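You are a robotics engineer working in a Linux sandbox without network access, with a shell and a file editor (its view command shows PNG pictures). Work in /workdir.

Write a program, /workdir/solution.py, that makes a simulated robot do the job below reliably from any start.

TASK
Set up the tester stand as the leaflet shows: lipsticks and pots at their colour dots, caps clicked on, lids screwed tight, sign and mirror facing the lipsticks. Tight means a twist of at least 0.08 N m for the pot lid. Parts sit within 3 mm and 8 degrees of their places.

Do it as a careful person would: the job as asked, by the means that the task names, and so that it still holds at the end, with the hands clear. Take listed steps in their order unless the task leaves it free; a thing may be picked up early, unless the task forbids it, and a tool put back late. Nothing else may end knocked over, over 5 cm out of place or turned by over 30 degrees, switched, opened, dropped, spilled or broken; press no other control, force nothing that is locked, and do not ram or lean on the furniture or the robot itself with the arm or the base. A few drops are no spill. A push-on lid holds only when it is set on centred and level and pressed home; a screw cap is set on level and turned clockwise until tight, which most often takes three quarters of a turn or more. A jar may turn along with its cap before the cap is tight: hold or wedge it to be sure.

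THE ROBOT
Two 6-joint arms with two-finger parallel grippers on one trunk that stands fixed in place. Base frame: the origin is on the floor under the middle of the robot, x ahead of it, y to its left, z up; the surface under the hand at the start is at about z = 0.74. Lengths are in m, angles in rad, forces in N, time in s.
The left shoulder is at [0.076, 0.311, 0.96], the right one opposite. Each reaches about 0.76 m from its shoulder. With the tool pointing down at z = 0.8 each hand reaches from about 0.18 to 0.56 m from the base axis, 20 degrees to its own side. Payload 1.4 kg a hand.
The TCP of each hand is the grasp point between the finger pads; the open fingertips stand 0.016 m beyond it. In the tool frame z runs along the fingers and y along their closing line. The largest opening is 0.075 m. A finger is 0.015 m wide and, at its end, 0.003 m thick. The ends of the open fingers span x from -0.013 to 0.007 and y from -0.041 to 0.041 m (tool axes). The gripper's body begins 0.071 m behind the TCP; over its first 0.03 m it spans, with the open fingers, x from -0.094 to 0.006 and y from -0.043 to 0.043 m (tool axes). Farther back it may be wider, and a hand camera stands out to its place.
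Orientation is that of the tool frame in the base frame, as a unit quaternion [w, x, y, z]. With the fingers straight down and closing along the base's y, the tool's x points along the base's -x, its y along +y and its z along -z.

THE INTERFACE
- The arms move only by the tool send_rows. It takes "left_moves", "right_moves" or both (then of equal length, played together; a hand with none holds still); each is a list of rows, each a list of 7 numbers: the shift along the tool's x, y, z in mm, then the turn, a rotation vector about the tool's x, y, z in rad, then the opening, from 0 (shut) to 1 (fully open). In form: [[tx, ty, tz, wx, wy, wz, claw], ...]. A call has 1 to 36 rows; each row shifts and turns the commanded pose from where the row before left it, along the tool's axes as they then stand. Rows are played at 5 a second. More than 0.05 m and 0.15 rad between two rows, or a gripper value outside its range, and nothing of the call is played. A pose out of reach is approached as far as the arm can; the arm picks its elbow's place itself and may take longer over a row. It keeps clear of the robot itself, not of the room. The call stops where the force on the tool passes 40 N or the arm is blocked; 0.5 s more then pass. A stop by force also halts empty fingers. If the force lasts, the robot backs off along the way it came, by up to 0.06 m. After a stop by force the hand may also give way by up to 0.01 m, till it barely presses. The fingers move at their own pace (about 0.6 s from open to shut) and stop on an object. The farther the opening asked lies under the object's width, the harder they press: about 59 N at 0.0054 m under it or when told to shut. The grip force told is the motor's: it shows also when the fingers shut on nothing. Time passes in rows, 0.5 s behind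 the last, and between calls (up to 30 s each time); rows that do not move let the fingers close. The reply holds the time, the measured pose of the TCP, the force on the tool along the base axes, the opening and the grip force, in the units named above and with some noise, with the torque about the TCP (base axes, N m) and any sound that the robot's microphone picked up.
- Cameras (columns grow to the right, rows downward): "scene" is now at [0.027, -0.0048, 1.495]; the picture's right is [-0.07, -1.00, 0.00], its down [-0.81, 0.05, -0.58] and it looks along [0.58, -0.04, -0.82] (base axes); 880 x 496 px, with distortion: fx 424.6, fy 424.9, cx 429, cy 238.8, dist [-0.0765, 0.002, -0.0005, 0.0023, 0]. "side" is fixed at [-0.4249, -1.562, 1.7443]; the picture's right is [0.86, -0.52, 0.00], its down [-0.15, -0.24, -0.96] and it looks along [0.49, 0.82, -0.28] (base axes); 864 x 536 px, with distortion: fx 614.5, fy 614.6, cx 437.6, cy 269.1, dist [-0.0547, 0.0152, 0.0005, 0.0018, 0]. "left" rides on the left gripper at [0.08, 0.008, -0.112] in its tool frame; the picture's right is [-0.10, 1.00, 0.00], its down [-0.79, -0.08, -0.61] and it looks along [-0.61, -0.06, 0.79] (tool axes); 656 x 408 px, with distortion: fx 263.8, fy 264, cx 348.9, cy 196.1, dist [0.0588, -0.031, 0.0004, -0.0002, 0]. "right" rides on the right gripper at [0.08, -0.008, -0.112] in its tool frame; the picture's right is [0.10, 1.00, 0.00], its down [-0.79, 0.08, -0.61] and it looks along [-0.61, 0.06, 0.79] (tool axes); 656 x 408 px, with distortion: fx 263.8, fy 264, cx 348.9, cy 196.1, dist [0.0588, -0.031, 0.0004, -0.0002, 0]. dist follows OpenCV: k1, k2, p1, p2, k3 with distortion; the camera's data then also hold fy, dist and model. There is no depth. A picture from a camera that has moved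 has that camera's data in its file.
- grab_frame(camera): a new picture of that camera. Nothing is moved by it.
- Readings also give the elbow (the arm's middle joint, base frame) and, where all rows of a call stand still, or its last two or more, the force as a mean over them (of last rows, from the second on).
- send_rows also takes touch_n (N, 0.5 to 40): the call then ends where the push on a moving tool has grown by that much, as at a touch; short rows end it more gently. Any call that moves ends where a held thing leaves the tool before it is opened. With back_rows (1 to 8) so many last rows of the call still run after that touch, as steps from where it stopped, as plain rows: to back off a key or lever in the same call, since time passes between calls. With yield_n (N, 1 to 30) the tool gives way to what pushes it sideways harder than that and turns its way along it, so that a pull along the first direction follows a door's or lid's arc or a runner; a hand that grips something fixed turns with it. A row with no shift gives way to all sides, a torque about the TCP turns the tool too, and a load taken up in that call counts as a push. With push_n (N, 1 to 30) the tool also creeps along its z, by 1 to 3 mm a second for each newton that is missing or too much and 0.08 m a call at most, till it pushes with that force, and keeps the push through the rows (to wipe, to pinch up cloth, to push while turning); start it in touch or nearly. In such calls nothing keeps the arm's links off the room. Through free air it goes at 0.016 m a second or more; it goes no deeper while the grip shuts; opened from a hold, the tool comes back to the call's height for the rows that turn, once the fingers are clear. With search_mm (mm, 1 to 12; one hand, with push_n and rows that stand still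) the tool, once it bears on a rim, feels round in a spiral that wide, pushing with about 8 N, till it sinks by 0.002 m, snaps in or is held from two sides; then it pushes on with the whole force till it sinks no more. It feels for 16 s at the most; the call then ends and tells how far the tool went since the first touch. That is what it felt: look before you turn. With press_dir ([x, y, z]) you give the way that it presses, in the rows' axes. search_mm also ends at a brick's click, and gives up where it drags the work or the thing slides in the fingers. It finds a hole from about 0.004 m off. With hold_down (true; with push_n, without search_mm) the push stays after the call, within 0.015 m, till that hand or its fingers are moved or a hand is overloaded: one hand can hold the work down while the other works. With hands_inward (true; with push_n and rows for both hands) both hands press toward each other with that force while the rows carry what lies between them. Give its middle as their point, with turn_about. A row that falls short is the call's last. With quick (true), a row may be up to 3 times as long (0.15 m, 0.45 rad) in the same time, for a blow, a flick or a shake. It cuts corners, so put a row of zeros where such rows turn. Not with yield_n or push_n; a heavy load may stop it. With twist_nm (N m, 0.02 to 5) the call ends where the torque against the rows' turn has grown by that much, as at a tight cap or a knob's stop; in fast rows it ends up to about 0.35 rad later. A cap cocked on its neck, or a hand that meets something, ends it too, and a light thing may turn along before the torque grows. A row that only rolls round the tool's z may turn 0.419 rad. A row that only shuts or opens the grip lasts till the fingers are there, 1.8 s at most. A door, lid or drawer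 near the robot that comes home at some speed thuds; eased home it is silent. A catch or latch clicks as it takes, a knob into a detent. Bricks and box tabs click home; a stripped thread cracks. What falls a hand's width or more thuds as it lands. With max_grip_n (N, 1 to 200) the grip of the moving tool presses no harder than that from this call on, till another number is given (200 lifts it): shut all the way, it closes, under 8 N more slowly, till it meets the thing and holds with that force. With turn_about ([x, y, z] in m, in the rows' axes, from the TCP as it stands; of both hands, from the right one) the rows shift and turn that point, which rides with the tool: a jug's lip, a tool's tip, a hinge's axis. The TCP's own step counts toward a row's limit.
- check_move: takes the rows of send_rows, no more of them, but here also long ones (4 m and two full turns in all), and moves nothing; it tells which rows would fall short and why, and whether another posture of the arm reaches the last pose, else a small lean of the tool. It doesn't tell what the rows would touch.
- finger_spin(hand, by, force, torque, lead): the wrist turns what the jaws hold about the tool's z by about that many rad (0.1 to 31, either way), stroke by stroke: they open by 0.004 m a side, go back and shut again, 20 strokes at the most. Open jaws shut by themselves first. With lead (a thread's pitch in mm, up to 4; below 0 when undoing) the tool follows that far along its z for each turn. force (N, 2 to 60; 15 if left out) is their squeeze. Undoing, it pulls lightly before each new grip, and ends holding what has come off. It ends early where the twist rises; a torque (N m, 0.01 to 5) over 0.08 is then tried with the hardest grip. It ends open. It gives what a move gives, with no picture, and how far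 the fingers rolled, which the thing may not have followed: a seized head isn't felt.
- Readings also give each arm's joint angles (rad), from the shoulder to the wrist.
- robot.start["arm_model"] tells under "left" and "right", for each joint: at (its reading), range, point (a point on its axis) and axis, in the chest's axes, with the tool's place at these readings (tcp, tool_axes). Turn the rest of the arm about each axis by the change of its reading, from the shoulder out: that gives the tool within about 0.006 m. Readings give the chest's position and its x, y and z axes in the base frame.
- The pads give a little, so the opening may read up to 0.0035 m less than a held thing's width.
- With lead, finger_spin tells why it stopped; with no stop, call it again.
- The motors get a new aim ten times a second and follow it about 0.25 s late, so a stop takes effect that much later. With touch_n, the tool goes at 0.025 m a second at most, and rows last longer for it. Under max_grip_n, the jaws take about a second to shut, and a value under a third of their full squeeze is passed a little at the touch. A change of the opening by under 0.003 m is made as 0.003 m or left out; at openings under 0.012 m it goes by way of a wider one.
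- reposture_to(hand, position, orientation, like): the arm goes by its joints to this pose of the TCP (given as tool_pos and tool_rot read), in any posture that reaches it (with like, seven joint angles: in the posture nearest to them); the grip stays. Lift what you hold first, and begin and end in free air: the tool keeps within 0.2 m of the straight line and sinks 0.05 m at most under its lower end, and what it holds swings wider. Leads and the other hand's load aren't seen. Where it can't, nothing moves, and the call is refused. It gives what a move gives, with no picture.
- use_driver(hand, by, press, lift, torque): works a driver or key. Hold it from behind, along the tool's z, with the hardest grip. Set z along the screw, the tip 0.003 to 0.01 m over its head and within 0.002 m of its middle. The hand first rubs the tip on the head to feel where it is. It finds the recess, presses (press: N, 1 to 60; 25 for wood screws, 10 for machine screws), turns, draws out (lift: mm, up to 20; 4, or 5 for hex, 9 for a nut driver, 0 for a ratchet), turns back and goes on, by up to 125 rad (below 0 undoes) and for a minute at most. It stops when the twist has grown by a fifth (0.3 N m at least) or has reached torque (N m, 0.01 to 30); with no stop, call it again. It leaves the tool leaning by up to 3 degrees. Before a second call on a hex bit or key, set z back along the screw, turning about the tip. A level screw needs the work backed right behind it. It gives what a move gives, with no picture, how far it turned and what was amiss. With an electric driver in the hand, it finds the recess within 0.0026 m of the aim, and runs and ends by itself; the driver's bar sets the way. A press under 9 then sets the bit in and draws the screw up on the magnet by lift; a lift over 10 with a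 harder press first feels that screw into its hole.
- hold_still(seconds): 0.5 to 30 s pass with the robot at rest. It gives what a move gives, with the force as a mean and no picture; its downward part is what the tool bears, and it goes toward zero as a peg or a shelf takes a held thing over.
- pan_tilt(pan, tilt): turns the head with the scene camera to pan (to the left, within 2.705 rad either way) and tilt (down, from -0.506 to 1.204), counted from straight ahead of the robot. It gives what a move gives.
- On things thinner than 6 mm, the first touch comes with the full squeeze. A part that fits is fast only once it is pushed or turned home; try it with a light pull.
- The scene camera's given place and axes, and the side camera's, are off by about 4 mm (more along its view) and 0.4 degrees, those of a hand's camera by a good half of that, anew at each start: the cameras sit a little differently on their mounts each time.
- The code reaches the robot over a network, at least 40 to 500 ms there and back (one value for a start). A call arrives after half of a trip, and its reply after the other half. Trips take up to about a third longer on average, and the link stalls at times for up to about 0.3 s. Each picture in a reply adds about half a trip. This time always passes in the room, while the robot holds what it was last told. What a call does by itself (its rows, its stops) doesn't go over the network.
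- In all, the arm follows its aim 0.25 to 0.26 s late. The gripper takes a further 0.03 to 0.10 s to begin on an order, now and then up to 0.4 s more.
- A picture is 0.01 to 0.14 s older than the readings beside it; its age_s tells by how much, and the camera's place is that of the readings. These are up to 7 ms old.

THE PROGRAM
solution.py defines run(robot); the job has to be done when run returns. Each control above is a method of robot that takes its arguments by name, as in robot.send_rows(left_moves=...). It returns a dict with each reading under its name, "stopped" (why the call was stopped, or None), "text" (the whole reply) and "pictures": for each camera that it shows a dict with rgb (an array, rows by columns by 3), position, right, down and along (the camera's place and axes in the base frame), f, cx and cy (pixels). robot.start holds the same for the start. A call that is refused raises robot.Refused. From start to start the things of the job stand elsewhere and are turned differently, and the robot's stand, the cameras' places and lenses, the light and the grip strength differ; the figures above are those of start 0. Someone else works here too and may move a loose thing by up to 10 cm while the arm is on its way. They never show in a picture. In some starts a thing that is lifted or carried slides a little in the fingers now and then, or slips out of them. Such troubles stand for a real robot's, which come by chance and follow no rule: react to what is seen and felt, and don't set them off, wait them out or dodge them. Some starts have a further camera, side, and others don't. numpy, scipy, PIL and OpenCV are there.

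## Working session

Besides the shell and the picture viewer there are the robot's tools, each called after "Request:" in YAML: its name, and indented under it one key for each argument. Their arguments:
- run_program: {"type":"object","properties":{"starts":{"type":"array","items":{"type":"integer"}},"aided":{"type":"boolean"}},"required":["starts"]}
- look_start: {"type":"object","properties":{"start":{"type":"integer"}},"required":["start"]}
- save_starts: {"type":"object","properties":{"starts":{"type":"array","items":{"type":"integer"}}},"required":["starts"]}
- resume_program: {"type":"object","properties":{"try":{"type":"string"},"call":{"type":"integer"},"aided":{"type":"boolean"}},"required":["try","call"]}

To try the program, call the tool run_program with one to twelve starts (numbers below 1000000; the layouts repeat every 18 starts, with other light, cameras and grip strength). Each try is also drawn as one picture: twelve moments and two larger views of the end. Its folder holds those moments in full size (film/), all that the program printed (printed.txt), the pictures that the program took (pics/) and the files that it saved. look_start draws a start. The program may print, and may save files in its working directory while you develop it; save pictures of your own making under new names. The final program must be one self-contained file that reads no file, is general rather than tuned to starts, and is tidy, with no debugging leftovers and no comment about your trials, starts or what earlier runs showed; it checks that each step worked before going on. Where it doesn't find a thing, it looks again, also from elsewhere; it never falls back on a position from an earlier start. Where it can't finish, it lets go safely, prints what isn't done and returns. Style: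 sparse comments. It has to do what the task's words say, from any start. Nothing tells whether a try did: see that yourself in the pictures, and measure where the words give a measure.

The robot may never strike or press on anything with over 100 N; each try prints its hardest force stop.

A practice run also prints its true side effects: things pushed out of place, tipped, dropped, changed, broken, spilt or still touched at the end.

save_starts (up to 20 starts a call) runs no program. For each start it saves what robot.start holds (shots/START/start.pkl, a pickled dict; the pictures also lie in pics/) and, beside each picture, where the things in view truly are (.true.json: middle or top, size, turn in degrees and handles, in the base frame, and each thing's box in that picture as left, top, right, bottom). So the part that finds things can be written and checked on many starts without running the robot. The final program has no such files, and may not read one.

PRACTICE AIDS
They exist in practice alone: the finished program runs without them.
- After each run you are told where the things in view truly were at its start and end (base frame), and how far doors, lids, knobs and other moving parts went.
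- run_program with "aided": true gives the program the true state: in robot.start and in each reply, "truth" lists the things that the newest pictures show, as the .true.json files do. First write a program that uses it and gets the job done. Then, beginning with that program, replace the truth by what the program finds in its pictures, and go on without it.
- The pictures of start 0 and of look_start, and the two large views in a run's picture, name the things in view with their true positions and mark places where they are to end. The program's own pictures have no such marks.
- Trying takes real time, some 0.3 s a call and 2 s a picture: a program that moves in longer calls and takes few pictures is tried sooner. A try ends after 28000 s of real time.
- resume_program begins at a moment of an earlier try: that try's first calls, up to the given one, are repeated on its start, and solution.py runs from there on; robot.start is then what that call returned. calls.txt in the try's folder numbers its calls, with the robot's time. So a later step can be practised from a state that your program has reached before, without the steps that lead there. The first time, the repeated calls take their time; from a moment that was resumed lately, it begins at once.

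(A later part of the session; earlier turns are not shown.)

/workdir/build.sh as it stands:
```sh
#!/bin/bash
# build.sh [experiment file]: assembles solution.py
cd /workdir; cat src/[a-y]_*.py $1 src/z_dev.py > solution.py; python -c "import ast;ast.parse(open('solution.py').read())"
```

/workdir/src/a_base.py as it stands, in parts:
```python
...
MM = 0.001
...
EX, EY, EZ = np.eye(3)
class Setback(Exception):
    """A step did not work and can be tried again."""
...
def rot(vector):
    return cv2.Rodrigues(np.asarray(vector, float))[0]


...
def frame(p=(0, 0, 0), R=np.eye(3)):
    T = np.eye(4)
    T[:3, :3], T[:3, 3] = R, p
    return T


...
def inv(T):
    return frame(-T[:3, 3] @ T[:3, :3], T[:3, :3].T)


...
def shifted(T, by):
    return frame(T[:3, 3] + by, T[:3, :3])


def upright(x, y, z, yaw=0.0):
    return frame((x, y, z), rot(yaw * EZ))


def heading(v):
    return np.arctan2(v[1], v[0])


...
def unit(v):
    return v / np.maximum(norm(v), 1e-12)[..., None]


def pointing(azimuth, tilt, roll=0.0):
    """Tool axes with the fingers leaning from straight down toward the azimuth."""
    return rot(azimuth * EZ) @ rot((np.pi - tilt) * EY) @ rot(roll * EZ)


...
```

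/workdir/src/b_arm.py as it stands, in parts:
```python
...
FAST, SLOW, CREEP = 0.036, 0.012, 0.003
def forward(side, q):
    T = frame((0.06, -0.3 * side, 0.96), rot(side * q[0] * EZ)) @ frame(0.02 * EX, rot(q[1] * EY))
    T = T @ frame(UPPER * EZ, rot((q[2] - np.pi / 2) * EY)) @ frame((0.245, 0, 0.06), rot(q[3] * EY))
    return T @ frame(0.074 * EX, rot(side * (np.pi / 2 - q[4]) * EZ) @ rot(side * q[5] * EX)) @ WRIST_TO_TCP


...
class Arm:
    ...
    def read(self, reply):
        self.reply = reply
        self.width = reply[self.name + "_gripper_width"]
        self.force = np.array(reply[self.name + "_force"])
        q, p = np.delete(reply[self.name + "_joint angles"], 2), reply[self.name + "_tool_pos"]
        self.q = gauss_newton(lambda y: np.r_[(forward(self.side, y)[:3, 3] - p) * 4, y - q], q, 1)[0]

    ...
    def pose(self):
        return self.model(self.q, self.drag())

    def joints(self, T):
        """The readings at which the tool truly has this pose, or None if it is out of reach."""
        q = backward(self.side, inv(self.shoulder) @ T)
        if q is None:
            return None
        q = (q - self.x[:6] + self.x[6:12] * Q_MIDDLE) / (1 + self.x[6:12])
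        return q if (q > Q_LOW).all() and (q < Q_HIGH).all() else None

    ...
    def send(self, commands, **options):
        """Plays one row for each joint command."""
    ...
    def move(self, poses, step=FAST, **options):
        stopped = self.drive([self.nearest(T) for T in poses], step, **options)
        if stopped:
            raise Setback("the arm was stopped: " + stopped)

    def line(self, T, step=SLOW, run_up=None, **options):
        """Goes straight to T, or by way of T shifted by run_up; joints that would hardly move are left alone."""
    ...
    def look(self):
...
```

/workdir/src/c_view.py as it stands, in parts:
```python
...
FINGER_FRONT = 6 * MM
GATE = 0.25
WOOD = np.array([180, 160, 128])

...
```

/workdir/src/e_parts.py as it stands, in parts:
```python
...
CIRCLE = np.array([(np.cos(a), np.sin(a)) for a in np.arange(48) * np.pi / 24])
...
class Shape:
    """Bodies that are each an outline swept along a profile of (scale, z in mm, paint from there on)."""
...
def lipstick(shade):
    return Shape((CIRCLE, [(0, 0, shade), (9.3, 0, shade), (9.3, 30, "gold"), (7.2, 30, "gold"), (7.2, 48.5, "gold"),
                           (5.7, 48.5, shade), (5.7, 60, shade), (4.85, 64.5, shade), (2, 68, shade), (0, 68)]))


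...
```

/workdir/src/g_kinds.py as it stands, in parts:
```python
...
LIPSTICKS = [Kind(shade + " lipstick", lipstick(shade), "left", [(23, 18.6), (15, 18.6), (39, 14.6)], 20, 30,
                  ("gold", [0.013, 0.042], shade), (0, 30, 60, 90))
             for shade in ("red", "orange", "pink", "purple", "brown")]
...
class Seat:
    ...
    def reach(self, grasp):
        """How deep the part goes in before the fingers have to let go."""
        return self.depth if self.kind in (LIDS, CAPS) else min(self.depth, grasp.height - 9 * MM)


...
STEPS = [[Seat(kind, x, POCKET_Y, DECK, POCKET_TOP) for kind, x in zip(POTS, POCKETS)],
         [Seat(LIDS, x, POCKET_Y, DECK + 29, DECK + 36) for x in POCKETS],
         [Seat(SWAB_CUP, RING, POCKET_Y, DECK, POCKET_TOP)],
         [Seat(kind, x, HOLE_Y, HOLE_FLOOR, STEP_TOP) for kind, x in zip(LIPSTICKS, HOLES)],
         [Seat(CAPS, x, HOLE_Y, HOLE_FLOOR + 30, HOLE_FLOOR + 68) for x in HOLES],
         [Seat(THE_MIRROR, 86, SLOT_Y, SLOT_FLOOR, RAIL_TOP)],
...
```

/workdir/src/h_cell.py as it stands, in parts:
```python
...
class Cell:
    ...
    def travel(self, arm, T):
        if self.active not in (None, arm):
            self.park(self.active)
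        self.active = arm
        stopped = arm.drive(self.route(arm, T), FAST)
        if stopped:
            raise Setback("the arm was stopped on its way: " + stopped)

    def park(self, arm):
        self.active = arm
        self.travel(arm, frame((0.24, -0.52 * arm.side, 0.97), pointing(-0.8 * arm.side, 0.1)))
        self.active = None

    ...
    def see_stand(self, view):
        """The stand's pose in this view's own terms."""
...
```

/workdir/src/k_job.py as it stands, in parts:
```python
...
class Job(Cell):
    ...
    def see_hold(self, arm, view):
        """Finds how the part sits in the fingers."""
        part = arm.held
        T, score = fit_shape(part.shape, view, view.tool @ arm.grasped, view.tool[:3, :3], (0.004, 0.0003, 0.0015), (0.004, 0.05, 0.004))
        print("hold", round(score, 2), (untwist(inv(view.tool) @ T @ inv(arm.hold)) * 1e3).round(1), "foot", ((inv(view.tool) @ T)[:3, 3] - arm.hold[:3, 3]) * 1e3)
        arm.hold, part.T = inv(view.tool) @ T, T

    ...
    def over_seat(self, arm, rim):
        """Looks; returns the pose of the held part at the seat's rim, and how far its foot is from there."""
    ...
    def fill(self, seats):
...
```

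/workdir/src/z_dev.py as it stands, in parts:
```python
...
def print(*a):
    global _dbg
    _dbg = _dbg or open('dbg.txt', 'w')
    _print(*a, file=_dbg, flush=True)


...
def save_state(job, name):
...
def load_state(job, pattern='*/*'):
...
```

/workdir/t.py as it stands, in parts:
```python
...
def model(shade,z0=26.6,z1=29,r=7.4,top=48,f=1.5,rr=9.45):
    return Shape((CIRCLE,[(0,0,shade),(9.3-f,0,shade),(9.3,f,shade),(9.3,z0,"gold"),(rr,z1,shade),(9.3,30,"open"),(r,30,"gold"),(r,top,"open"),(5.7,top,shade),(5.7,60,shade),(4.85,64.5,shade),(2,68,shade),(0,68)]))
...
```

```bash
cd /workdir; python - <<'E'
def sub(f,a,b):
    s=open(f).read(); assert a in s,(f,a); open(f,'w').write(s.replace(a,b))
sub('src/c_view.py','GATE = 0.25\n','');sub('src/c_view.py','GATE +','0.25 +')
sub('src/e_parts.py','''    return Shape((CIRCLE, [(0, 0, shade), (9.3, 0, shade), (9.3, 30, "gold"), (7.2, 30, "gold"), (7.2, 48.5, "gold"),
                           (5.7, 48.5, shade), (5.7, 60, shade), (4.85, 64.5, shade), (2, 68, shade), (0, 68)]))''',
'''    return Shape((CIRCLE, [(0, 0, shade), (7.8, 0, shade), (9.3, 1.5, shade), (9.3, 26.6, "gold"), (9.4, 29, shade),
                           (9.3, 30, "open"), (7.4, 30, "gold"), (7.4, 48, "open"), (5.7, 48, shade), (5.7, 60, shade),
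                           (4.85, 64.5, shade), (2, 68, shade), (0, 68)]))''')
sub('src/k_job.py','(0.004, 0.0003, 0.0015), (0.004, 0.05, 0.004))','(0.004, 0.0003, 0.001), (0.004, 0.015, 0.004))')
E
cat > exp/e9.py <<'E'
def insert(self, arm, seat, goal, grasp):
    rim = seat.T @ upright(0, 0, seat.depth, heading((inv(self.table.stand) @ goal)[:3, 0]))
    goal = self.table.stand @ rim
    rng=np.random.default_rng(len(self.robot.log))
    def at(s,z,tilt,u,e=0): return frame(goal[:3,3]+(s*u+z*EZ+e)*MM, rot(np.cross(EZ,u)*tilt)@goal[:3,:3]) @ inv(arm.hold)
    u=unit((np.array([0.06,-0.3*arm.side,0])-goal[:3,3])*(1,1,0))
    self.travel(arm, at(0,14,0,u))
    goal, off = self.over_seat(arm, rim)
    def report(tag):
        nonlocal goal,off
        view=arm.look();goal=self.see_stand(view)@rim;arm.held.T=view.tool@arm.hold;off=(inv(goal)@arm.held.T)[:3,3]
        o=goal[:3,:3]@off*1e3
        print('TRIAL',tag,'e',np.array([e@u,e@np.cross(EZ,u)]).round(1),'off',np.array([o@u,o@np.cross(EZ,u),o[2]]).round(1),arm.force, arm.q[2].round(2),self.robot.clock)
        return off[2]<-.0022
    for trial in range(14):
        e=np.r_[rng.normal(0,1,2),0]*(trial<6)
        if trial%3==0:
            arm.move([at(0,9,0,u,e)],SLOW)
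            arm.move([at(0,-5,0,u,e)],0.004,free=False)
            ok=report('M1')
        else:
            t=0.35 if trial%3==1 else 0.25
            arm.move([at(-3,14,t,u,e)],0.02)
            arm.move([at(-3,1,t,u,e),at(4,-1,t,u,e),at(3,-3,t/2,u,e),at(2,-8,0,u,e)],0.004,free=False)
            ok=report('M3 %g'%t)
        if trial>=6 and ok: break
        arm.line(shifted(arm.pose(),(0.008-off[2])*EZ),free=False)
    if not ok: raise Setback('no')
    arm.move([at(0,-seat.reach(grasp)/MM,0,u)],0.004,free=False)
    report('end')
Job.insert=insert
def run(robot):
    job = Job(robot)
    load_state(job)
    for k in LIPSTICKS: k.squeeze=40
    job.fill(STEPS[3])
    save_state(job,'sticks')
    job.park(job.active)
E
./build.sh exp/e9.py
```

```text
(no output)
```

Request:
resume_program:
  try: "011_start0"
  call: 93

```text
start 0: the program ran to its end; ended at 463 s after 169 calls; force stops 0; side effects: tester lip pink is still touched; picture: runs/020_start0/film.png
truly, at the start (base frame, m): tester stand middle [0.519, -0.083, 0.76], turned -86.0 degrees; tester lipstick middle [0.53, 0.165, 0.78], turned -90.0 degrees; tester lipstick middle [0.346, 0.301, 0.774], turned 80.0 degrees; tester lipstick middle [0.47, 0.115, 0.78], turned -90.0 degrees; tester lipstick middle [0.53, 0.215, 0.78], turned -90.0 degrees; tester lipstick middle [0.369, 0.204, 0.774], turned 170.0 degrees; cream pot middle [0.491, -0.428, 0.764], turned 50.0 degrees; cream pot middle [0.461, -0.271, 0.764], turned 135.0 degrees; cream pot middle [0.475, -0.37, 0.764], turned -90.0 degrees; swab cup middle [0.65, -0.292, 0.78], turned -179.0 degrees; tester sign middle [0.655, 0.19, 0.796], turned -90.0 degrees; tester mirror middle [0.655, -0.415, 0.796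], turned -90.0 degrees; lipstick cap middle [0.602, 0.295, 0.756], turned 79.0 degrees; lipstick cap middle [0.6, 0.223, 0.756], turned 100.0 degrees; lipstick cap middle [0.568, 0.17, 0.756], turned -78.0 degrees; lipstick cap middle [0.576, 0.113, 0.756], turned -125.0 degrees
truly, at the end (base frame, m): tester stand middle [0.339, -0.055, 0.76], turned -89.0 degrees; tester lipstick middle [0.29, 0.045, 0.784], turned -119.0 degrees; tester lipstick middle [0.291, -0.005, 0.784], turned 115.0 degrees; tester lipstick middle [0.296, -0.059, 0.805], turned -120.0 degrees; tester lipstick middle [0.53, 0.215, 0.78], turned -90.0 degrees; tester lipstick middle [0.369, 0.204, 0.774], turned 170.0 degrees; cream pot middle [0.491, -0.428, 0.764], turned 50.0 degrees; cream pot middle [0.461, -0.271, 0.764], turned 135.0 degrees; cream pot middle [0.475, -0.37, 0.764], turned -90.0 degrees; swab cup middle [0.65, -0.292, 0.78], turned -179.0 degrees; tester sign middle [0.655, 0.19, 0.796], turned -90.0 degrees; tester mirror middle [0.655, -0.415, 0.796], turned -90.0 degrees; lipstick cap middle [0.598, 0.296, 0.755], turned 170.0 degrees; lipstick cap middle [0.603, 0.224, 0.756], turned 13.0 degrees; lipstick cap middle [0.572, 0.171, 0.756], turned 12.0 degrees; lipstick cap middle [0.574, 0.115, 0.756], turned 142.0 degrees
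Traceback (most recent call last):
  File "solution.py", line 1801, in run
    _run(rec)
    ~~~~^^^^^
  File "solution.py", line 1756, in run
    job.fill(STEPS[3])
    ~~~~~~~~^^^^^^^^^^
  File "solution.py", line 1714, in fill
    self.place(part, seat, plan)
    ~~~~~~~~~~^^^^^^^^^^^^^^^^^^
  File "solution.py", line 1694, in place
    self.insert(arm, seat, goal, grasp)
    ~~~~~~~~~~~^^^^^^^^^^^^^^^^^^^^^^^^
  File "solution.py", line 1748, in insert
    if not ok: raise Setback('no')
               ^^^^^^^^^^^^^^^^^^^
<run_path>.Setback: no
```

```bash
cd /workdir; grep -E "TRIAL|=====|take|seated|Error|Setback" runs/020_start0/dbg.txt
```

```text
===== red lipstick call 0 191.2
take red lipstick 0.89 True lean 10.0 skew 0.0 0.033 0.023
TRIAL M1 e [ 0.8 -0.7] off [4.2 0.3 0.2] [-0.8  0.8 10.6] 1.99 220.0
TRIAL M3 0.35 e [ 0.1 -1. ] off [ -0.2   0.5 -11.4] [-2.7  2.8  1.3] 2.01 228.3
TRIAL M3 0.25 e [-2.  -0.4] off [ -0.1  -0.1 -10.6] [-3.   3.6 -0.2] 2.0 235.9
TRIAL M1 e [-0.6  1.3] off [2.3 0.4 0. ] [ 0.2  1.1 10.6] 1.98 240.5
TRIAL M3 0.35 e [ 0.8 -0.6] off [  0.1   0.2 -10.4] [-3.6  2.9  0.2] 2.01 248.8
TRIAL M3 0.25 e [ 0.4 -0.3] off [  0.2   0.  -10.1] [-3.7  3.   1. ] 2.01 256.4
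TRIAL M1 e [0. 0.] off [ 4.6 -0.2  0.2] [ 0.2  1.6 11.6] 1.99 261.1
TRIAL M3 0.35 e [0. 0.] off [-0.  -0.1 -9.1] [-3.   3.7 -0.1] 1.99 269.3
TRIAL end e [0. 0.] off [  0.2   0.  -14.7] [0.2 1.8 5.6] 1.99 271.0
seated 0.48 [   0.2   -0.    -0.3   -5.9   -3.  1049.5]
===== orange lipstick call 50 274.8
take orange lipstick 0.72 True lean 0.0 skew 0.0 0.033 0.023
TRIAL M1 e [-0.6  1.7] off [-0.5  0.  -8.7] [-1.1  0.3  1.4] 1.53 297.7
TRIAL M3 0.35 e [-0.1  0.6] off [ 3.5  0.  -0.5] [-2.7  4.9  4.3] 1.53 306.2
TRIAL M3 0.25 e [0.3 0.9] off [-0.6 -0.2 -8.5] [-3.   6.   0.2] 1.54 313.4
TRIAL M1 e [-1.5  1.4] off [-0.7  0.2 -5. ] [ 1.1 -0.7  3.3] 1.52 318.1
TRIAL M3 0.35 e [0.5 1.1] off [-0.4 -0.  -9.5] [-3.6  4.7 -0.2] 1.54 326.8
TRIAL M3 0.25 e [0.3 1.1] off [ 3.1 -0.  -0.5] [-3.6  4.7  4.6] 1.54 334.3
TRIAL M1 e [0. 0.] off [ 1.3 -1.9 -0.4] [ 2.4 -1.7  9.2] 1.52 338.7
TRIAL M3 0.35 e [0. 0.] off [ -0.9  -0.5 -10.1] [-3.5  4.4 -0.2] 1.54 347.0
TRIAL end e [0. 0.] off [ -1.   -0.4 -15.6] [ 0.9 -0.2  2.4] 1.54 348.4
seated 0.39 [   0.1    0.1    0.2   -4.2   -1.8 2098.1]
===== pink lipstick call 100 352.2
take pink lipstick 0.53 True lean 0.0 skew 0.0 0.033 0.023
TRIAL M1 e [1.5 0.6] off [ 1.3 -2.4 -0.5] [ 1.5 -3.2  6.3] 1.25 373.4
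TRIAL M3 0.35 e [0.5 0.4] off [-2.4 -0.7 -0.1] [-3.   5.   2.1] 1.25 381.6
TRIAL M3 0.25 e [ 2.4 -0.4] off [ 1.5 -3.9 -0.3] [-3.7  6.3  3. ] 1.28 388.9
TRIAL M1 e [0.7 0.7] off [ 1.8 -1.4 -0.5] [ 1.9 -1.7  8.2] 1.23 393.3
TRIAL M3 0.35 e [ 2.  -0.9] off [-1.4 -0.8 -0. ] [-4.2  6.1  2.9] 1.24 401.8
TRIAL M3 0.25 e [-1.   0.3] off [ 0.1 -0.3 -7.4] [-5.   6.3  0.3] 1.25 409.0
TRIAL M1 e [0. 0.] off [ 6.3 -2.9 -0.4] [ 0.8 -0.1  6.4] 1.24 413.4
TRIAL M3 0.35 e [0. 0.] off [-3.  -1.7 -0.2] [-3.2  6.6  3.4] 1.24 421.7
TRIAL M3 0.25 e [0. 0.] off [-1.5 -0.9 -0.1] [-4.4  5.5  3. ] 1.24 428.8
TRIAL M1 e [0. 0.] off [-0.2 -2.5 -0.5] [ 1.3 -1.3  8.4] 1.22 433.1
TRIAL M3 0.35 e [0. 0.] off [-2.4 -1.  -0.1] [-3.9  5.2  2.4] 1.24 441.5
TRIAL M3 0.25 e [0. 0.] off [-2.3 -0.4 -0.1] [-3.9  4.7  2.2] 1.24 448.8
TRIAL M1 e [0. 0.] off [ 4.1 -2.1 -0.5] [ 1.8 -2.5  7.1] 1.23 453.2
TRIAL M3 0.35 e [0. 0.] off [-4.2 -1.3 -0. ] [-4.1  5.9  2.7] 1.24 461.5
    if not ok: raise Setback('no')
<run_path>.Setback: no
```

```bash
cd /workdir; cat exp/e8.py; for r in 014 015 016; do echo == $r; head -50 runs/${r}_start0/dbg.txt | cut -c1-170; done
```

```text
def both(arm,tag):
    c=arm.command.copy();L=[]
    for s in (1,-1):
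        d=s*np.array([.05,.08,-.08,.06,.05,.05])
        arm.send([c+(-d)*.5,c-d,c-d]+[c-d+d*t for t in np.linspace(0,1,6)]);L.append((arm.command-arm.q)*1e3)
    print(tag,'mid',((L[0]+L[1])/2).round(0),'half',((L[0]-L[1])/2).round(0),'xyz',((forward(arm.side,c)-forward(arm.side,c-(L[0]+L[1])/2e3))[:3,3]*1e3).round(1),'q',c.round(2))
def run(robot):
    job = Job(robot)
    load_state(job)
    arm=job.arms['left']
    job.travel(arm,frame((.3,.05,.9),pointing(-.8,0)))
    both(arm,'before');arm.anchor();both(arm,'after')
    for r,t in ((.45,0),(.5,0),(.53,.1),(.56,.2),(.6,.35),(.64,.5)):
        job.travel(arm,frame((r,.3,.9),pointing(0,t)))
        both(arm,r)
    job.travel(arm,frame((.3,.05,.9),pointing(-.8,0)))
    both(arm,'back')
    job.park(arm);job.travel(job.arms['right'],frame((.3,-.05,.9),pointing(.8,0)));both(job.arms['right'],'right')
    job.travel(arm,frame((.3,.05,.9),pointing(-.8,0)))
    both(arm,'idle');arm.anchor();both(arm,'after')
    job.travel(arm,frame((.52,.3,.87),pointing(0,0)))
    for k in range(8):
        d=np.random.uniform(-1,1,3)*(.004,.004,.012)
        T=frame(np.array((.52,.3,.86))+d,pointing(0,0));arm.line(T)
        q=arm.q;print('line',(untwist(inv(T)@arm.pose())*1e3).round(1),((arm.command-arm.q)*1e3).round(0),arm.q[2].round(2),arm.force,end=' ') if 0 else print('line',(untwist(inv(T)@arm.pose())*1e3).round(1),((arm.command-arm.q)*1e3).round(0),arm.q[2].round(2),arm.force)
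        arm.send([arm.command]*2);print('    still',((arm.q-q)*1e3).round(0),arm.force)
== 014
LOADED /workdir/runs/011_start0/ready.state 0.020986057814182613
===== red lipstick call 0 191.2
spot red lipstick 0.56 0.56 [-1.  0.  0.]
take red lipstick 0.53 True lean 0.0 skew 0.0 0.033 0.023
Traceback (most recent call last):
  File "solution.py", line 1797, in run
    _run(rec)
    ~~~~^^^^^
  File "solution.py", line 1752, in run
    job.fill(STEPS[3])
    ~~~~~~~~^^^^^^^^^^
  File "solution.py", line 1726, in fill
    self.place(part, seat, plan)
    ~~~~~~~~~~^^^^^^^^^^^^^^^^^^
  File "solution.py", line 1703, in place
    cost, grasp, goal, final = self.take(arm, part, seat, plan)
                               ~~~~~~~~~^^^^^^^^^^^^^^^^^^^^^^^
  File "solution.py", line 1644, in take
    self.travel(arm, shifted(T, way_out(T) * 0.045))
    ~~~~~~~~~~~^^^^^^^^^^^^^^^^^^^^^^^^^^^^^^^^^^^^^
  File "solution.py", line 1248, in travel
    stopped = arm.drive(self.route(arm, T), FAST)
                        ~~~~~~~~~~^^^^^^^^
  File "solution.py", line 1224, in route
    raise Setback("a pose is out of reach")
<run_path>.Setback: a pose is out of reach

cpu 2 calls 4
== 015
LOADED /workdir/runs/011_start0/ready.state 0.020986057814182613
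===== red lipstick call 0 191.2
spot red lipstick 0.57 0.57 [ 2. -1.  0.]
take red lipstick 0.53 True lean 0.0 skew 0.0 0.033 0.023
sharpen 0.51 0.38 [-0.629   0.8831  0.0191]
sharpen 0.65 0.5 [ 0.3586 -1.1368  0.0089]
miss [ 7.8  1.3  5.5 -7.  37.8  0.3]
miss [ 6.2  0.5  3.3 -2.3 31.1  0.3]
width 0.0176 34.2
hold 0.27 0.32 [-0.   0.  -0.  -1.2 -2.6  0. ] foot [-0.1044  0.0682  0.0114]
hold 0.45 0.34 [-0.7  0.1 -0.2 -0.8 -5.7  0. ] foot [-0.9207  0.1151 -0.1136]
stand 0.89 [ 0.1 -1.6 -0.8  1.2  2.7 -6.3]
off [-4.1  1.4  6.5  1.2 11.2  4.7]
hold 0.19 0.3 [ 0.1 -0.1 -0.  -1.3 -3.2  0. ] foot [ 0.0298 -0.0839 -0.0299]
stand 0.83 [-0.5  0.6 -0.4  0.4  2.5  4.1]
off [-2.5  0.8 -6.5  2.4 11.   4.3]
hold 0.28 0.22 [-1.9  0.3 -0.3 -0.2  0.7  0. ] foot [-1.8373  0.2899 -0.3021]
stand 0.84 [ 0.1 -0.3 -0.5  0.9  2.2 -2. ]
off [ -2.    1.1 -16.6   1.8   9.3   5. ]
stand 0.92 [-0.   0.9 -0.1 -0.2  1.7  1.2]
seated 0.62 [   0.1   -0.     3.1   -5.6   -3.3 1051.4]
===== orange lipstick call 22 225.9
spot orange lipstick 0.46 0.46 [1. 1. 0.]
take orange lipstick 0.72 True lean 0.0 skew 0.0 0.033 0.023
sharpen 0.19 0.15 [-0.5615  0.0287 -0.0028]
Traceback (most recent call last):
  File "solution.py", line 1769, in run
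    _run(rec)
    ~~~~^^^^^
  File "solution.py", line 1724, in run
    job.fill(STEPS[3])
    ~~~~~~~~^^^^^^^^^^
  File "solution.py", line 1698, in fill
    self.place(part, seat, plan)
    ~~~~~~~~~~^^^^^^^^^^^^^^^^^^
  File "solution.py", line 1675, in place
    cost, grasp, goal, final = self.take(arm, part, seat, plan)
                               ~~~~~~~~~^^^^^^^^^^^^^^^^^^^^^^^
  File "solution.py", line 1621, in take
    raise Setback("the %s is not where it was" % part.kind.name)
<run_path>.Setback: the orange lipstick is not where it was

cpu 3 calls 28
== 016
LOADED /workdir/runs/011_start0/ready.state 0.020986057814182613
before mid [ -2.   2. -12.   5.  -4.  -0.] half [  8.  28. -20.  17.  18.  20.] xyz [ 1.6 -1.7  2.2] q [ 0.82  0.5   1.5   1.07  1.57 -0.01]
after mid [-0. -2. -7.  1.  0. -2.] half [  9.  29. -22.  18.  19.  19.] xyz [ 1.6 -1.5  2.2] q [0.83 0.53 1.5  1.09 1.59 0.01]
0.45 mid [-1. -8.  1. -3. -2. -2.] half [  5.  35. -22.  18.  17.  17.] xyz [0.8 0.3 2.7] q [ 0.    0.68  1.24  1.21  1.58 -0.05]
0.5 mid [ 2. -3. -8.  5. -1.  2.] half [  5.  30. -15.  16.  17.  16.] xyz [ 0.9 -1.   3.1] q [ 0.    0.94  0.78  1.41  1.58 -0.05]
0.53 mid [ 1. -9.  2. -5. -1.  1.] half [ 7. 27. -7. 17. 19. 19.] xyz [ 1.2 -0.7  3.7] q [ 0.01  0.95  0.67  1.33  1.57 -0.02]
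0.56 mid [-2. -3. -6.  2. -1. -0.] half [  9.  31. -15.  18.  19.  20.] xyz [0.9 0.6 3.1] q [ 0.    1.04  0.57  1.28  1.58 -0.05]
0.6 mid [ 1. -3. -5.  5. -0.  4.] half [  6.  46. -31.  30.  19.  15.] xyz [-0.1 -0.9  3.2] q [ 0.    1.04  0.52  1.15  1.58 -0.05]
0.64 mid [ -1.   3. -20.   8.  -1.   0.] half [  7.  58. -56.  45.  19.  20.] xyz [1.8 0.3 4.6] q [ 0.01  1.11  0.54  0.99  1.58 -0.02]
back mid [  1.   2. -10.   4.  -1.   3.] half [  6.  24. -20.  19.  20.  16.] xyz [ 0.9 -1.9  1.6] q [ 0.82  0.45  1.56  1.11  1.57 -0.04]
right mid [-2. -8.  1.  1.  0. -2.] half [  9.  24. -18.  18.  16.  13.] xyz [ 0.4 -0.6  2.6] q [0.79 0.55 1.43 1.18 1.55 0.  ]
idle mid [  1.   1. -10.   4.  -1.   1.] half [  5.  26. -20.  19.  18.  15.] xyz [ 0.7 -1.7  1.8] q [ 0.82  0.5   1.51  1.07  1.57 -0.02]
after mid [ 0. -4. -5.  1.  1.  2.] half [  7.  28. -20.  17.  20.  18.] xyz [ 1.2 -1.1  2.5] q [ 0.83  0.52  1.5   1.09  1.59 -0.  ]
line [ 3.1  2.1  6.9 -2.8 15.2 -1.3] [  5. -28.  -5.  -5. -15. -11.] 0.77 [9.2 1.4 0.5]
    still [-0. -0.  0.  0. -2. -0.] [ 6.6  0.3 -0.2]
line [ -6.6   1.3  -9.3  -0.8 -41.4   1.2] [  7.  33. -28.  19. -13. -11.] 0.66 [-10.1   0.9  -1.6]
    still [ 0.  0. -0.  3. -0.  0.] [-11.   -0.4  -1.9]
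line [ 4.2 -4.2  2.7  1.4 17.2  2.7] [ -5.  15.   4. -12. -11.  -9.] 0.76 [ 3.6 -0.8  1. ]
    still [-0.  0.  1. -4.  0. -0.] [ 2.3 -0.2  1.2]
line [ -7.5  -0.8  -7.9   0.2 -41.6  -5.2] [ -5.  32. -23.  21.  11.  -9.] 0.67 [-8.6 -1.1 -0.8]
    still [-0.  3. -2.  8.  0. -0.] [-8.5  0.2 -0.6]
line [ 3.8  2.9  5.2 -0.1 16.5 -4.1] [  7. -28.   1.  -6.  11. -11.] 0.83 [9.9 0.1 0.1]
    still [ 1. -0. -0. -1. -0.  0.] [9.8 0.3 0.3]
line [ -9.4  -1.8  -8.3   0.3 -44.2  -0.6] [ 6. 21. -1. 14. 11. -9.] 0.73 [-4.6  0.1  0.3]
    still [ 0. -0. -0. -0. -0.  0.] [-3.5  0.8  1. ]
line [ -5.   -0.5  -6.4   0.  -28.9   5.9] [  5.  29. -16.  18.  11.  -9.] 0.63 [-7.4  0.3 -0.5]
    still [ 0. -0.  0.  3. -0.  0.] [-7.3  0.  -1.1]
line [ 4.2  0.5  4.7 -0.2 27.5  5.5] [  5. -43.  28. -26.  11.  -9.] 0.72 [10.4 -0.1  0.8]
    still [-0. -3.  3. -3.  0. -0.] [10.8  0.3 -0.5]
cpu 2 calls 57
```

```bash
cd /workdir; cat > exp/e10.py <<'E'
def run(robot):
    job = Job(robot)
    load_state(job)
    arm=job.arms['left']
    T=frame((.3,0,.88),pointing(-.9,0))
    job.travel(arm,T)
    q0=arm.joints(T);d=arm.joints(shifted(T,-MM*EZ))-q0;print('d',d*1e3)
    def steps(d,n,tag):
        print(tag)
        for i in range(n):
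            q=arm.q;arm.send([arm.command+d]);print('  dq',((arm.q-q)*1e3).round(0),'lag',((arm.command-arm.q)*1e3).round(0),'xyz',((forward(-1,arm.q)-forward(-1,q))[:3,3]*1e3).round(1))
    steps(d*1.5,16,'down')
    for j in (3,1,2,4):
        steps(np.eye(6)[j]*.006,8,'J%d+'%(j+1));steps(np.eye(6)[j]*-.006,12,'J%d-'%(j+1))
E
./build.sh exp/e10.py
```

```text
(no output)
```

Request:
resume_program:
  try: "011_start0"
  call: 93

```text
start 0: the program ran to its end; ended at 284 s after 98 calls; force stops 0; side effects: none; picture: runs/021_start0/film.png
truly, at the start (base frame, m): tester stand middle [0.519, -0.083, 0.76], turned -86.0 degrees; tester lipstick middle [0.53, 0.165, 0.78], turned -90.0 degrees; tester lipstick middle [0.346, 0.301, 0.774], turned 80.0 degrees; tester lipstick middle [0.47, 0.115, 0.78], turned -90.0 degrees; tester lipstick middle [0.53, 0.215, 0.78], turned -90.0 degrees; tester lipstick middle [0.369, 0.204, 0.774], turned 170.0 degrees; cream pot middle [0.491, -0.428, 0.764], turned 50.0 degrees; cream pot middle [0.461, -0.271, 0.764], turned 135.0 degrees; cream pot middle [0.475, -0.37, 0.764], turned -90.0 degrees; swab cup middle [0.65, -0.292, 0.78], turned -179.0 degrees; tester sign middle [0.655, 0.19, 0.796], turned -90.0 degrees; tester mirror middle [0.655, -0.415, 0.796], turned -90.0 degrees; lipstick cap middle [0.602, 0.295, 0.756], turned 79.0 degrees; lipstick cap middle [0.6, 0.223, 0.756], turned 100.0 degrees; lipstick cap middle [0.568, 0.17, 0.756], turned -78.0 degrees; lipstick cap middle [0.576, 0.113, 0.756], turned -125.0 degrees
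truly, at the end (base frame, m): tester stand middle [0.339, -0.055, 0.76], turned -89.0 degrees; tester lipstick middle [0.53, 0.165, 0.78], turned -90.0 degrees; tester lipstick middle [0.346, 0.301, 0.774], turned 80.0 degrees; tester lipstick middle [0.47, 0.115, 0.78], turned -90.0 degrees; tester lipstick middle [0.53, 0.215, 0.78], turned -90.0 degrees; tester lipstick middle [0.369, 0.204, 0.774], turned 170.0 degrees; cream pot middle [0.491, -0.428, 0.764], turned 50.0 degrees; cream pot middle [0.461, -0.271, 0.764], turned 135.0 degrees; cream pot middle [0.475, -0.37, 0.764], turned -90.0 degrees; swab cup middle [0.65, -0.292, 0.78], turned -179.0 degrees; tester sign middle [0.655, 0.19, 0.796], turned -90.0 degrees; tester mirror middle [0.655, -0.415, 0.796], turned -90.0 degrees; lipstick cap middle [0.602, 0.295, 0.756], turned 79.0 degrees; lipstick cap middle [0.6, 0.223, 0.756], turned 100.0 degrees; lipstick cap middle [0.568, 0.17, 0.756], turned -78.0 degrees; lipstick cap middle [0.576, 0.113, 0.756], turned -125.0 degrees
```

```bash
cd /workdir; cat runs/021_start0/dbg.txt | sed 's/\. / /g; s/\.\]/]/g'
```

```text
LOADED /workdir/runs/011_start0/ready.state 0.020986057814182613
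d [ 0.0426  0.8015  2.7163 -3.5401 -0.0002  0.0427]
down
  dq [-0  2 -2 -3  0  2] lag [  4  23 -21 -13  -6  10] xyz [ 0.7 -0.9 -0.5]
  dq [ 0 -0 -0 -2 -0  0] lag [  3  24 -17 -16  -6  10] xyz [ 0.2 -0.6  0.1]
  dq [ 1  0 -0 -7  0  2] lag [  2  25 -12 -15  -6   8] xyz [ 0.7 -1.7 -0.2]
  dq [ 1  3  0 -3 -0  0] lag [  2  24  -9 -17  -6   8] xyz [ 0.1 -0.5 -1.3]
  dq [-0  1 -0 -7  0 -0] lag [  2  23  -4 -15  -6   8] xyz [ 1.1 -1.3 -0.7]
  dq [ 0  0  0 -5 -0  0] lag [  2  24  -0 -15  -6   8] xyz [ 0.5 -1  -0.3]
  dq [ 0  1  2 -7 -0  2] lag [  1  25   2 -13  -6   6] xyz [ 0.6 -1.1 -0.8]
  dq [-0  1  1 -9  0 -0] lag [  2  25   5 -10  -6   7] xyz [ 1.1 -1.3 -0.9]
  dq [ 0  1  0 -2 -0  0] lag [  1  25   8 -13  -6   7] xyz [ 0.1 -0.3 -0.3]
  dq [ 0  2  5 -5 -0  0] lag [  1  25   7 -14  -5   7] xyz [-0.4  0.3 -1.9]
  dq [-1  0  4 -7  0 -0] lag [  2  26   8 -12  -6   7] xyz [ 0.6 -0.3 -1.2]
  dq [ 0  1  7 -4 -0  0] lag [  2  26   4 -13  -6   7] xyz [-0.9  0.8 -1.9]
  dq [-0  0  2 -3  0 -0] lag [  2  27   6 -15  -6   7] xyz [ 0.1 -0  -0.7]
  dq [ 1  0  1 -3  1 -0] lag [  1  28  10 -17  -6   7] xyz [ 0.2 -0.6 -0.2]
  dq [ 0  0 12 -9 -0  0] lag [  1  29   2 -14  -6   7] xyz [-0.9  1  -2.9]
  dq [ 0  0  1 -4 -0  0] lag [  1  30   6 -15  -6   7] xyz [ 0.3 -0.6 -0.4]
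J4+
  dq [ 0  2 -0 -0 -0  0] lag [ 1 29  6 -9 -6  7] xyz [-0.1  0  -0.6]
  dq [-2 -0  6 -1 -2  0] lag [ 2 29 -0 -2 -4  7] xyz [-0.7  1.4 -1.3]
  dq [ 2  4  0  1  2 -0] lag [ 1 25 -0  3 -6  7] xyz [-0.6  0.3 -1.5]
  dq [ 0  1  1 -0 -0  0] lag [ 0 24 -1  9 -6  7] xyz [-0.3  0.1 -0.5]
  dq [ 0  0 -0  2 -0  0] lag [ 0 24 -1 13 -6  7] xyz [-0.2  0.3  0 ]
  dq [-2  0  0  2 -2  0] lag [ 2 23 -1 17 -4  7] xyz [-0.1  0.6 -0.1]
  dq [ 2 -0  0 11  0 -0] lag [ 0 24 -1 12 -4  7] xyz [-2.1  1.7  0.4]
  dq [ 1  0 -0  4  2 -2] lag [-0 24 -1 15 -6  9] xyz [-0.4  0.7  0.1]
J4-
  dq [-0  1  1  1  0 -0] lag [ 0 23 -1  8 -6  9] xyz [-0.1  0.5 -0.4]
  dq [-1  2 -0 -1  0  2] lag [ 1 21 -1  3 -6  7] xyz [ 0.3 -0  -0.6]
  dq [ 0  3 -0  0 -0  0] lag [ 1 18 -1 -3 -6  7] xyz [-0.3  0.1 -1.2]
  dq [ 0 -0  0 -2 -0  0] lag [ 0 18 -1 -7 -6  7] xyz [ 0.1 -0.4 -0 ]
  dq [-1  0  0 -2 -2 -0] lag [  1  18  -1 -12  -4   7] xyz [ 0.3 -0.2 -0.1]
  dq [ 1 -0  0 -7  1  0] lag [ -0  18  -1 -11  -6   7] xyz [ 0.7 -1.4 -0.2]
  dq [-0  0 -0 -2  0 -0] lag [ -0  18  -1 -15  -6   7] xyz [ 0.3 -0.4 -0.1]
  dq [-0  0  0 -9  0 -0] lag [  0  18  -1 -13  -6   7] xyz [ 1.3 -1.6 -0.3]
  dq [-0  0 -0 -7  0 -0] lag [  0  18  -1 -11  -6   7] xyz [ 1.1 -1.4 -0.2]
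  dq [-0 -0  0 -4  0 -0] lag [  0  18  -2 -14  -6   7] xyz [ 0.5 -0.5 -0.1]
  dq [ 0  0 -0 -4 -0  0] lag [  0  17  -1 -16  -6   7] xyz [ 0.5 -0.8 -0.2]
  dq [-0 -0  0 -5  0  1] lag [  0  17  -1 -18  -6   6] xyz [ 0.6 -0.9 -0.1]
J2+
  dq [-0  1 -0 -7  0 -0] lag [  0  23  -1 -10  -6   6] xyz [ 1.2 -1.4 -0.4]
  dq [-1 -0  2 -4 -0 -1] lag [ 2 29 -3 -6 -6  7] xyz [ 0.6  0  -0.4]
  dq [ 2  7  0  0  0 -0] lag [-0 28 -3 -7 -6  7] xyz [-1.1  0.3 -3 ]
  dq [-1  6 -0 -0  0  1] lag [ 1 28 -3 -6 -6  6] xyz [ 0.1  0.6 -2.1]
  dq [ 1  4  0 -0 -0 -1] lag [ 0 30 -3 -6 -6  7] xyz [-0.4  0.2 -1.4]
  dq [-0  3  2 -5  0 -0] lag [ 0 33 -5 -1 -6  7] xyz [ 0.2 -0.2 -1.8]
  dq [ 0  7  0  0 -0  0] lag [-0 32 -5 -1 -6  7] xyz [-0.6  0.5 -2.8]
  dq [-1  7  1 -1 -2  1] lag [ 1 31 -6 -1 -4  6] xyz [-0.5  0.9 -3.1]
J2-
  dq [ 1  4 -1  1  2 -1] lag [-0 21 -6 -1 -6  7] xyz [-0.4  0.2 -1.2]
  dq [ 1 -0 -0  0  0  1] lag [-1 15 -6 -1 -6  6] xyz [-0.2 -0.2  0.1]
  dq [-2 -0 -0  0 -2 -0] lag [ 1  9 -6 -2 -4  6] xyz [0.4 0.3 0.1]
  dq [ 1 -0 -0 -0  1 -1] lag [-0  4 -5 -2 -6  7] xyz [-0.1 -0.3  0.2]
  dq [-0 -0 -0  0  0  1] lag [-0 -2 -5 -2 -6  6] xyz [0.1 0.1 0.1]
  dq [ 1 -0 -0  0  0 -1] lag [-1 -8 -5 -2 -6  7] xyz [-0.1 -0.1  0.1]
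  dq [-1 -1  0 -0 -0  1] lag [  0 -13  -6  -1  -6   6] xyz [0.3 0.1 0.3]
  dq [ 1  0 -0  2  0 -0] lag [ -1 -19  -5  -3  -6   6] xyz [-0.5 -0   0.1]
  dq [-1 -0  0 -2 -0 -1] lag [ -0 -24  -5  -2  -6   7] xyz [ 0.5 -0.1  0.1]
  dq [ 0 -0 -1  1 -0  0] lag [ -0 -30  -4  -3  -6   7] xyz [-0  -0   0.3]
  dq [-1 -3  1 -1  0  1] lag [  1 -33  -5  -2  -6   6] xyz [ 0.5 -0.1  1.1]
  dq [ -0 -10   0  -0   0  -0] lag [  1 -29  -6  -2  -6   6] xyz [ 0.7 -0.9  3.9]
J3+
  dq [-1 -6  3 -0 -0  0] lag [  2 -22  -3  -1  -6   6] xyz [0.2 0.4 1.8]
  dq [ 1 -0  4  0  0 -1] lag [  0 -22  -1  -1  -6   7] xyz [-1.1  0.7 -0.7]
  dq [ 0 -0  5  0 -0  0] lag [  0 -22   0  -2  -6   7] xyz [-1   1.3 -1 ]
  dq [ 0 -0  1 -0 -0  0] lag [ -0 -21   5  -1  -6   7] xyz [-0.2  0.1 -0.1]
  dq [ 0  0 10  0 -0  0] lag [ -0 -21   1  -2  -6   7] xyz [-2.1  2.6 -2.3]
  dq [-1 -1 11 -0  0  1] lag [  1 -21  -4  -1  -6   6] xyz [-1.7  2.6 -1.9]
  dq [ 0  0  8 -2 -2 -1] lag [  0 -21  -6   0  -4   7] xyz [-1.7  1.6 -1.8]
  dq [ 0 -0  0  0  0  1] lag [ -0 -21  -1   0  -4   6] xyz [-0.2 -0.1 -0 ]
J3-
  dq [ 1  0 -1  1  2  0] lag [ -1 -21  -6  -1  -6   6] xyz [-0.2  0   0.2]
  dq [-0 -0  0 -1  0 -0] lag [ -1 -20 -12   0  -6   6] xyz [ 0.2 -0.1 -0.1]
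  dq [-0  0 -1  2  0 -0] lag [ -1 -21 -17  -1  -6   6] xyz [-0   0.1  0.2]
  dq [-0 -0  0 -2  0 -0] lag [ -1 -20 -23   0  -6   6] xyz [ 0.3 -0.3  0 ]
  dq [-0  0 -6  2 -0  0] lag [ -0 -21 -23  -1  -5   6] xyz [ 0.9 -1.2  1.2]
  dq [-0 -1 -5  0  0 -0] lag [ -0 -20 -24  -1  -6   6] xyz [ 1.2 -1.3  1.4]
  dq [ -0   0 -14   0   0  -0] lag [  0 -20 -16  -2  -6   6] xyz [ 2.6 -3.3  2.9]
  dq [ 0 -0 -0 -2 -0  0] lag [ -0 -20 -22   0  -6   6] xyz [ 0.2 -0.4  0.1]
  dq [ 1  0 -3  1 -0  0] lag [ -1 -20 -26  -1  -5   6] xyz [ 0.1 -0.6  0.5]
  dq [-1 -0 -8  0  0 -0] lag [  0 -20 -24  -1  -6   6] xyz [ 1.7 -1.7  1.8]
  dq [  0  -0 -11  -2  -0   0] lag [ -0 -20 -19   0  -6   6] xyz [ 2.1 -3   2.4]
  dq [ 0 -1  0 -0 -0  0] lag [ -0 -19 -25   1  -5   6] xyz [-0  -0.2  0.3]
J5+
  dq [ 0  1 -5  1  0 -0] lag [ -1 -20 -21  -0   0   6] xyz [ 0.7 -0.9  0.8]
  dq [ 0 -1 -2  1  2  0] lag [ -1 -19 -18  -1   4   6] xyz [ 0.5 -0.3  0.8]
  dq [ 0 -0  0 -2  1  0] lag [ -1 -19 -18   1   9   6] xyz [ 0.2 -0.3  0 ]
  dq [-1 -0 -0  0  0 -0] lag [  0 -18 -18   0  15   6] xyz [0.5 0.3 0.2]
  dq [ 1  0 -1  1  6  0] lag [ -1 -18 -18  -1  15   6] xyz [0.3 0.4 0.2]
  dq [ 0 -0  1 -1 10  0] lag [ -1 -18 -18   0  11   6] xyz [ 1.3  0.8 -0.1]
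  dq [-2 -0 -1  1  2 -0] lag [  0 -18 -18  -1  15   6] xyz [0.7 0.7 0.2]
  dq [ 1  0 -0  0  5 -0] lag [ -1 -18 -17  -1  16   6] xyz [0.4 0.3 0.1]
J5-
  dq [ 0 -0 -0 -0  2  0] lag [ -1 -18 -17  -1   8   6] xyz [ 0.1 -0   0.1]
  dq [-0 -0 -0 -0 -2 -0] lag [ -1 -18 -17  -1   4   6] xyz [-0.1 -0.1  0.1]
  dq [ 1 -0  0 -2 -0  0] lag [ -1 -18 -17   0  -2   6] xyz [ 0  -0.4  0.1]
  dq [-0  0 -1  1 -2 -0] lag [ -1 -18 -16  -1  -6   6] xyz [-0.2  0   0.1]
  dq [ 0  0 -0 -0 -0  2] lag [ -1 -18 -16  -0 -12   4] xyz [-0  -0.2 -0.1]
  dq [-0 -0  0 -1 -2 -2] lag [ -1 -18 -17   1 -16   6] xyz [-0  -0.3  0.1]
  dq [ 0 -0 -1  0 -0  0] lag [ -1 -17 -16   1 -21   6] xyz [-0  -0.3  0.3]
  dq [-0  1 -1  2 -6 -0] lag [ -1 -18 -15  -1 -22   6] xyz [-0.8 -0.4  0 ]
  dq [-0 -1  1 -2 -9 -0] lag [ -1 -17 -15   1 -19   6] xyz [-0.9 -1.1  0.3]
  dq [-0  0 -0 -0 -5 -0] lag [ -1 -17 -15   1 -20   6] xyz [-0.5 -0.5  0 ]
  dq [ 1 -0 -0  0 -2  0] lag [ -2 -17 -15   1 -23   6] xyz [-0.6 -0.4  0.1]
  dq [-1 -0 -0 -0 -7 -0] lag [ -1 -16 -15   1 -23   6] xyz [-0.7 -0.6  0.1]
cpu 2 calls 99
```

```bash
cd /workdir; cat > exp/e9.py <<'E'
def insert(self, arm, seat, goal, grasp):
    rim = seat.T @ upright(0, 0, seat.depth, heading((inv(self.table.stand) @ goal)[:3, 0]))
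    goal = self.table.stand @ rim
    rng=np.random.default_rng(len(self.robot.log))
    def at(s,z,tilt,u,e=0): return frame(goal[:3,3]+(s*u+z*EZ+e)*MM, rot(np.cross(EZ,u)*tilt)@goal[:3,:3]) @ inv(arm.hold)
    u=unit((np.array([0.06,-0.3*arm.side,0])-goal[:3,3])*(1,1,0))
    self.travel(arm, at(0,14,0.2,u))
    goal, off = self.over_seat(arm, rim)
    def report(tag,look=True):
        nonlocal goal,off
        if look: goal=self.see_stand(arm.look())@rim
        arm.held.T=arm.pose()@arm.hold;off=(inv(goal)@arm.held.T)[:3,3]
        o=goal[:3,:3]@off*1e3
        print('TRIAL',tag,'e',np.array([e@u,e@np.cross(EZ,u)]).round(1),'off',np.array([o@u,o@np.cross(EZ,u),o[2]]).round(1),arm.force, arm.q[2].round(2),self.robot.clock)
        return off[2]<-.0022
    def joint_step(v,js):
        J=np.stack([(arm.model(arm.q+1e-4*np.eye(6)[j],0)@arm.hold-arm.model(arm.q,0)@arm.hold)[:2,3]/1e-4 for j in js],1)
        d=np.zeros(6);d[js]=np.linalg.solve(J,v[:2]);return d
    for trial in range(14):
        e=np.r_[rng.normal(0,.7,2),0]*(trial<5)
        t=0.18 if trial%2 else 0.25
        arm.move([at(-3,16,t,u,e)],0.02,free=False)
        arm.move([at(-3,7,t,u,e)],0.004)
        report('   hover',False)
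        arm.move([at(-3,-2,t,u,e)],0.004,free=False)
        report('   touch',False)
        c=arm.command;sh=joint_step(u*.015,[3,4]);down=arm.joints(at(0,-5,t,u))-arm.joints(at(0,0,t,u))
        arm.send([c+sh*.5,c+sh,c+sh,c+sh+down/2,c+sh+down,c+sh+down,c+sh/2+down,c+sh/4+down])
        ok=report('M4 %g'%t)
        if trial>=5 and ok: break
        arm.line(shifted(arm.pose(),(0.008-off[2])*EZ),free=False)
    if not ok: raise Setback('no')
    arm.move([at(0,-9,t/2,u),at(0,-seat.reach(grasp)/MM,0,u)],0.004,free=False)
    report('end')
Job.insert=insert
def run(robot):
    job = Job(robot)
    load_state(job)
    for k in LIPSTICKS: k.squeeze=40
    job.fill(STEPS[3][1:])
    save_state(job,'sticks')
    job.park(job.active)
E
./build.sh exp/e9.py
```

```text
(no output)
```

Request:
resume_program:
  try: "011_start0"
  call: 93

```text
start 0: the program ran to its end; ended at 401 s after 151 calls; force stops 0; side effects: tester lip pink is still touched; picture: runs/022_start0/film.png
truly, at the start (base frame, m): tester stand middle [0.519, -0.083, 0.76], turned -86.0 degrees; tester lipstick middle [0.53, 0.165, 0.78], turned -90.0 degrees; tester lipstick middle [0.346, 0.301, 0.774], turned 80.0 degrees; tester lipstick middle [0.47, 0.115, 0.78], turned -90.0 degrees; tester lipstick middle [0.53, 0.215, 0.78], turned -90.0 degrees; tester lipstick middle [0.369, 0.204, 0.774], turned 170.0 degrees; cream pot middle [0.491, -0.428, 0.764], turned 50.0 degrees; cream pot middle [0.461, -0.271, 0.764], turned 135.0 degrees; cream pot middle [0.475, -0.37, 0.764], turned -90.0 degrees; swab cup middle [0.65, -0.292, 0.78], turned -179.0 degrees; tester sign middle [0.655, 0.19, 0.796], turned -90.0 degrees; tester mirror middle [0.655, -0.415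, 0.796], turned -90.0 degrees; lipstick cap middle [0.602, 0.295, 0.756], turned 79.0 degrees; lipstick cap middle [0.6, 0.223, 0.756], turned 100.0 degrees; lipstick cap middle [0.568, 0.17, 0.756], turned -78.0 degrees; lipstick cap middle [0.576, 0.113, 0.756], turned -125.0 degrees
truly, at the end (base frame, m): tester stand middle [0.339, -0.055, 0.76], turned -89.0 degrees; tester lipstick middle [0.53, 0.165, 0.78], turned -90.0 degrees; tester lipstick middle [0.29, -0.006, 0.784], turned 111.0 degrees; tester lipstick middle [0.291, -0.056, 0.788], turned -130.0 degrees; tester lipstick middle [0.53, 0.215, 0.78], turned -90.0 degrees; tester lipstick middle [0.369, 0.204, 0.774], turned 170.0 degrees; cream pot middle [0.491, -0.428, 0.764], turned 50.0 degrees; cream pot middle [0.461, -0.271, 0.764], turned 135.0 degrees; cream pot middle [0.475, -0.37, 0.764], turned -90.0 degrees; swab cup middle [0.65, -0.292, 0.78], turned -179.0 degrees; tester sign middle [0.655, 0.19, 0.796], turned -90.0 degrees; tester mirror middle [0.655, -0.415, 0.796], turned -90.0 degrees; lipstick cap middle [0.606, 0.294, 0.755], turned -10.0 degrees; lipstick cap middle [0.606, 0.224, 0.756], turned 13.0 degrees; lipstick cap middle [0.574, 0.171, 0.756], turned 10.0 degrees; lipstick cap middle [0.579, 0.111, 0.756], turned -36.0 degrees
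Traceback (most recent call last):
  File "solution.py", line 1805, in run
    _run(rec)
    ~~~~^^^^^
  File "solution.py", line 1760, in run
    job.fill(STEPS[3][1:])
    ~~~~~~~~^^^^^^^^^^^^^^
  File "solution.py", line 1714, in fill
    self.place(part, seat, plan)
    ~~~~~~~~~~^^^^^^^^^^^^^^^^^^
  File "solution.py", line 1694, in place
    self.insert(arm, seat, goal, grasp)
    ~~~~~~~~~~~^^^^^^^^^^^^^^^^^^^^^^^^
  File "solution.py", line 1752, in insert
    if not ok: raise Setback('no')
               ^^^^^^^^^^^^^^^^^^^
<run_path>.Setback: no
```

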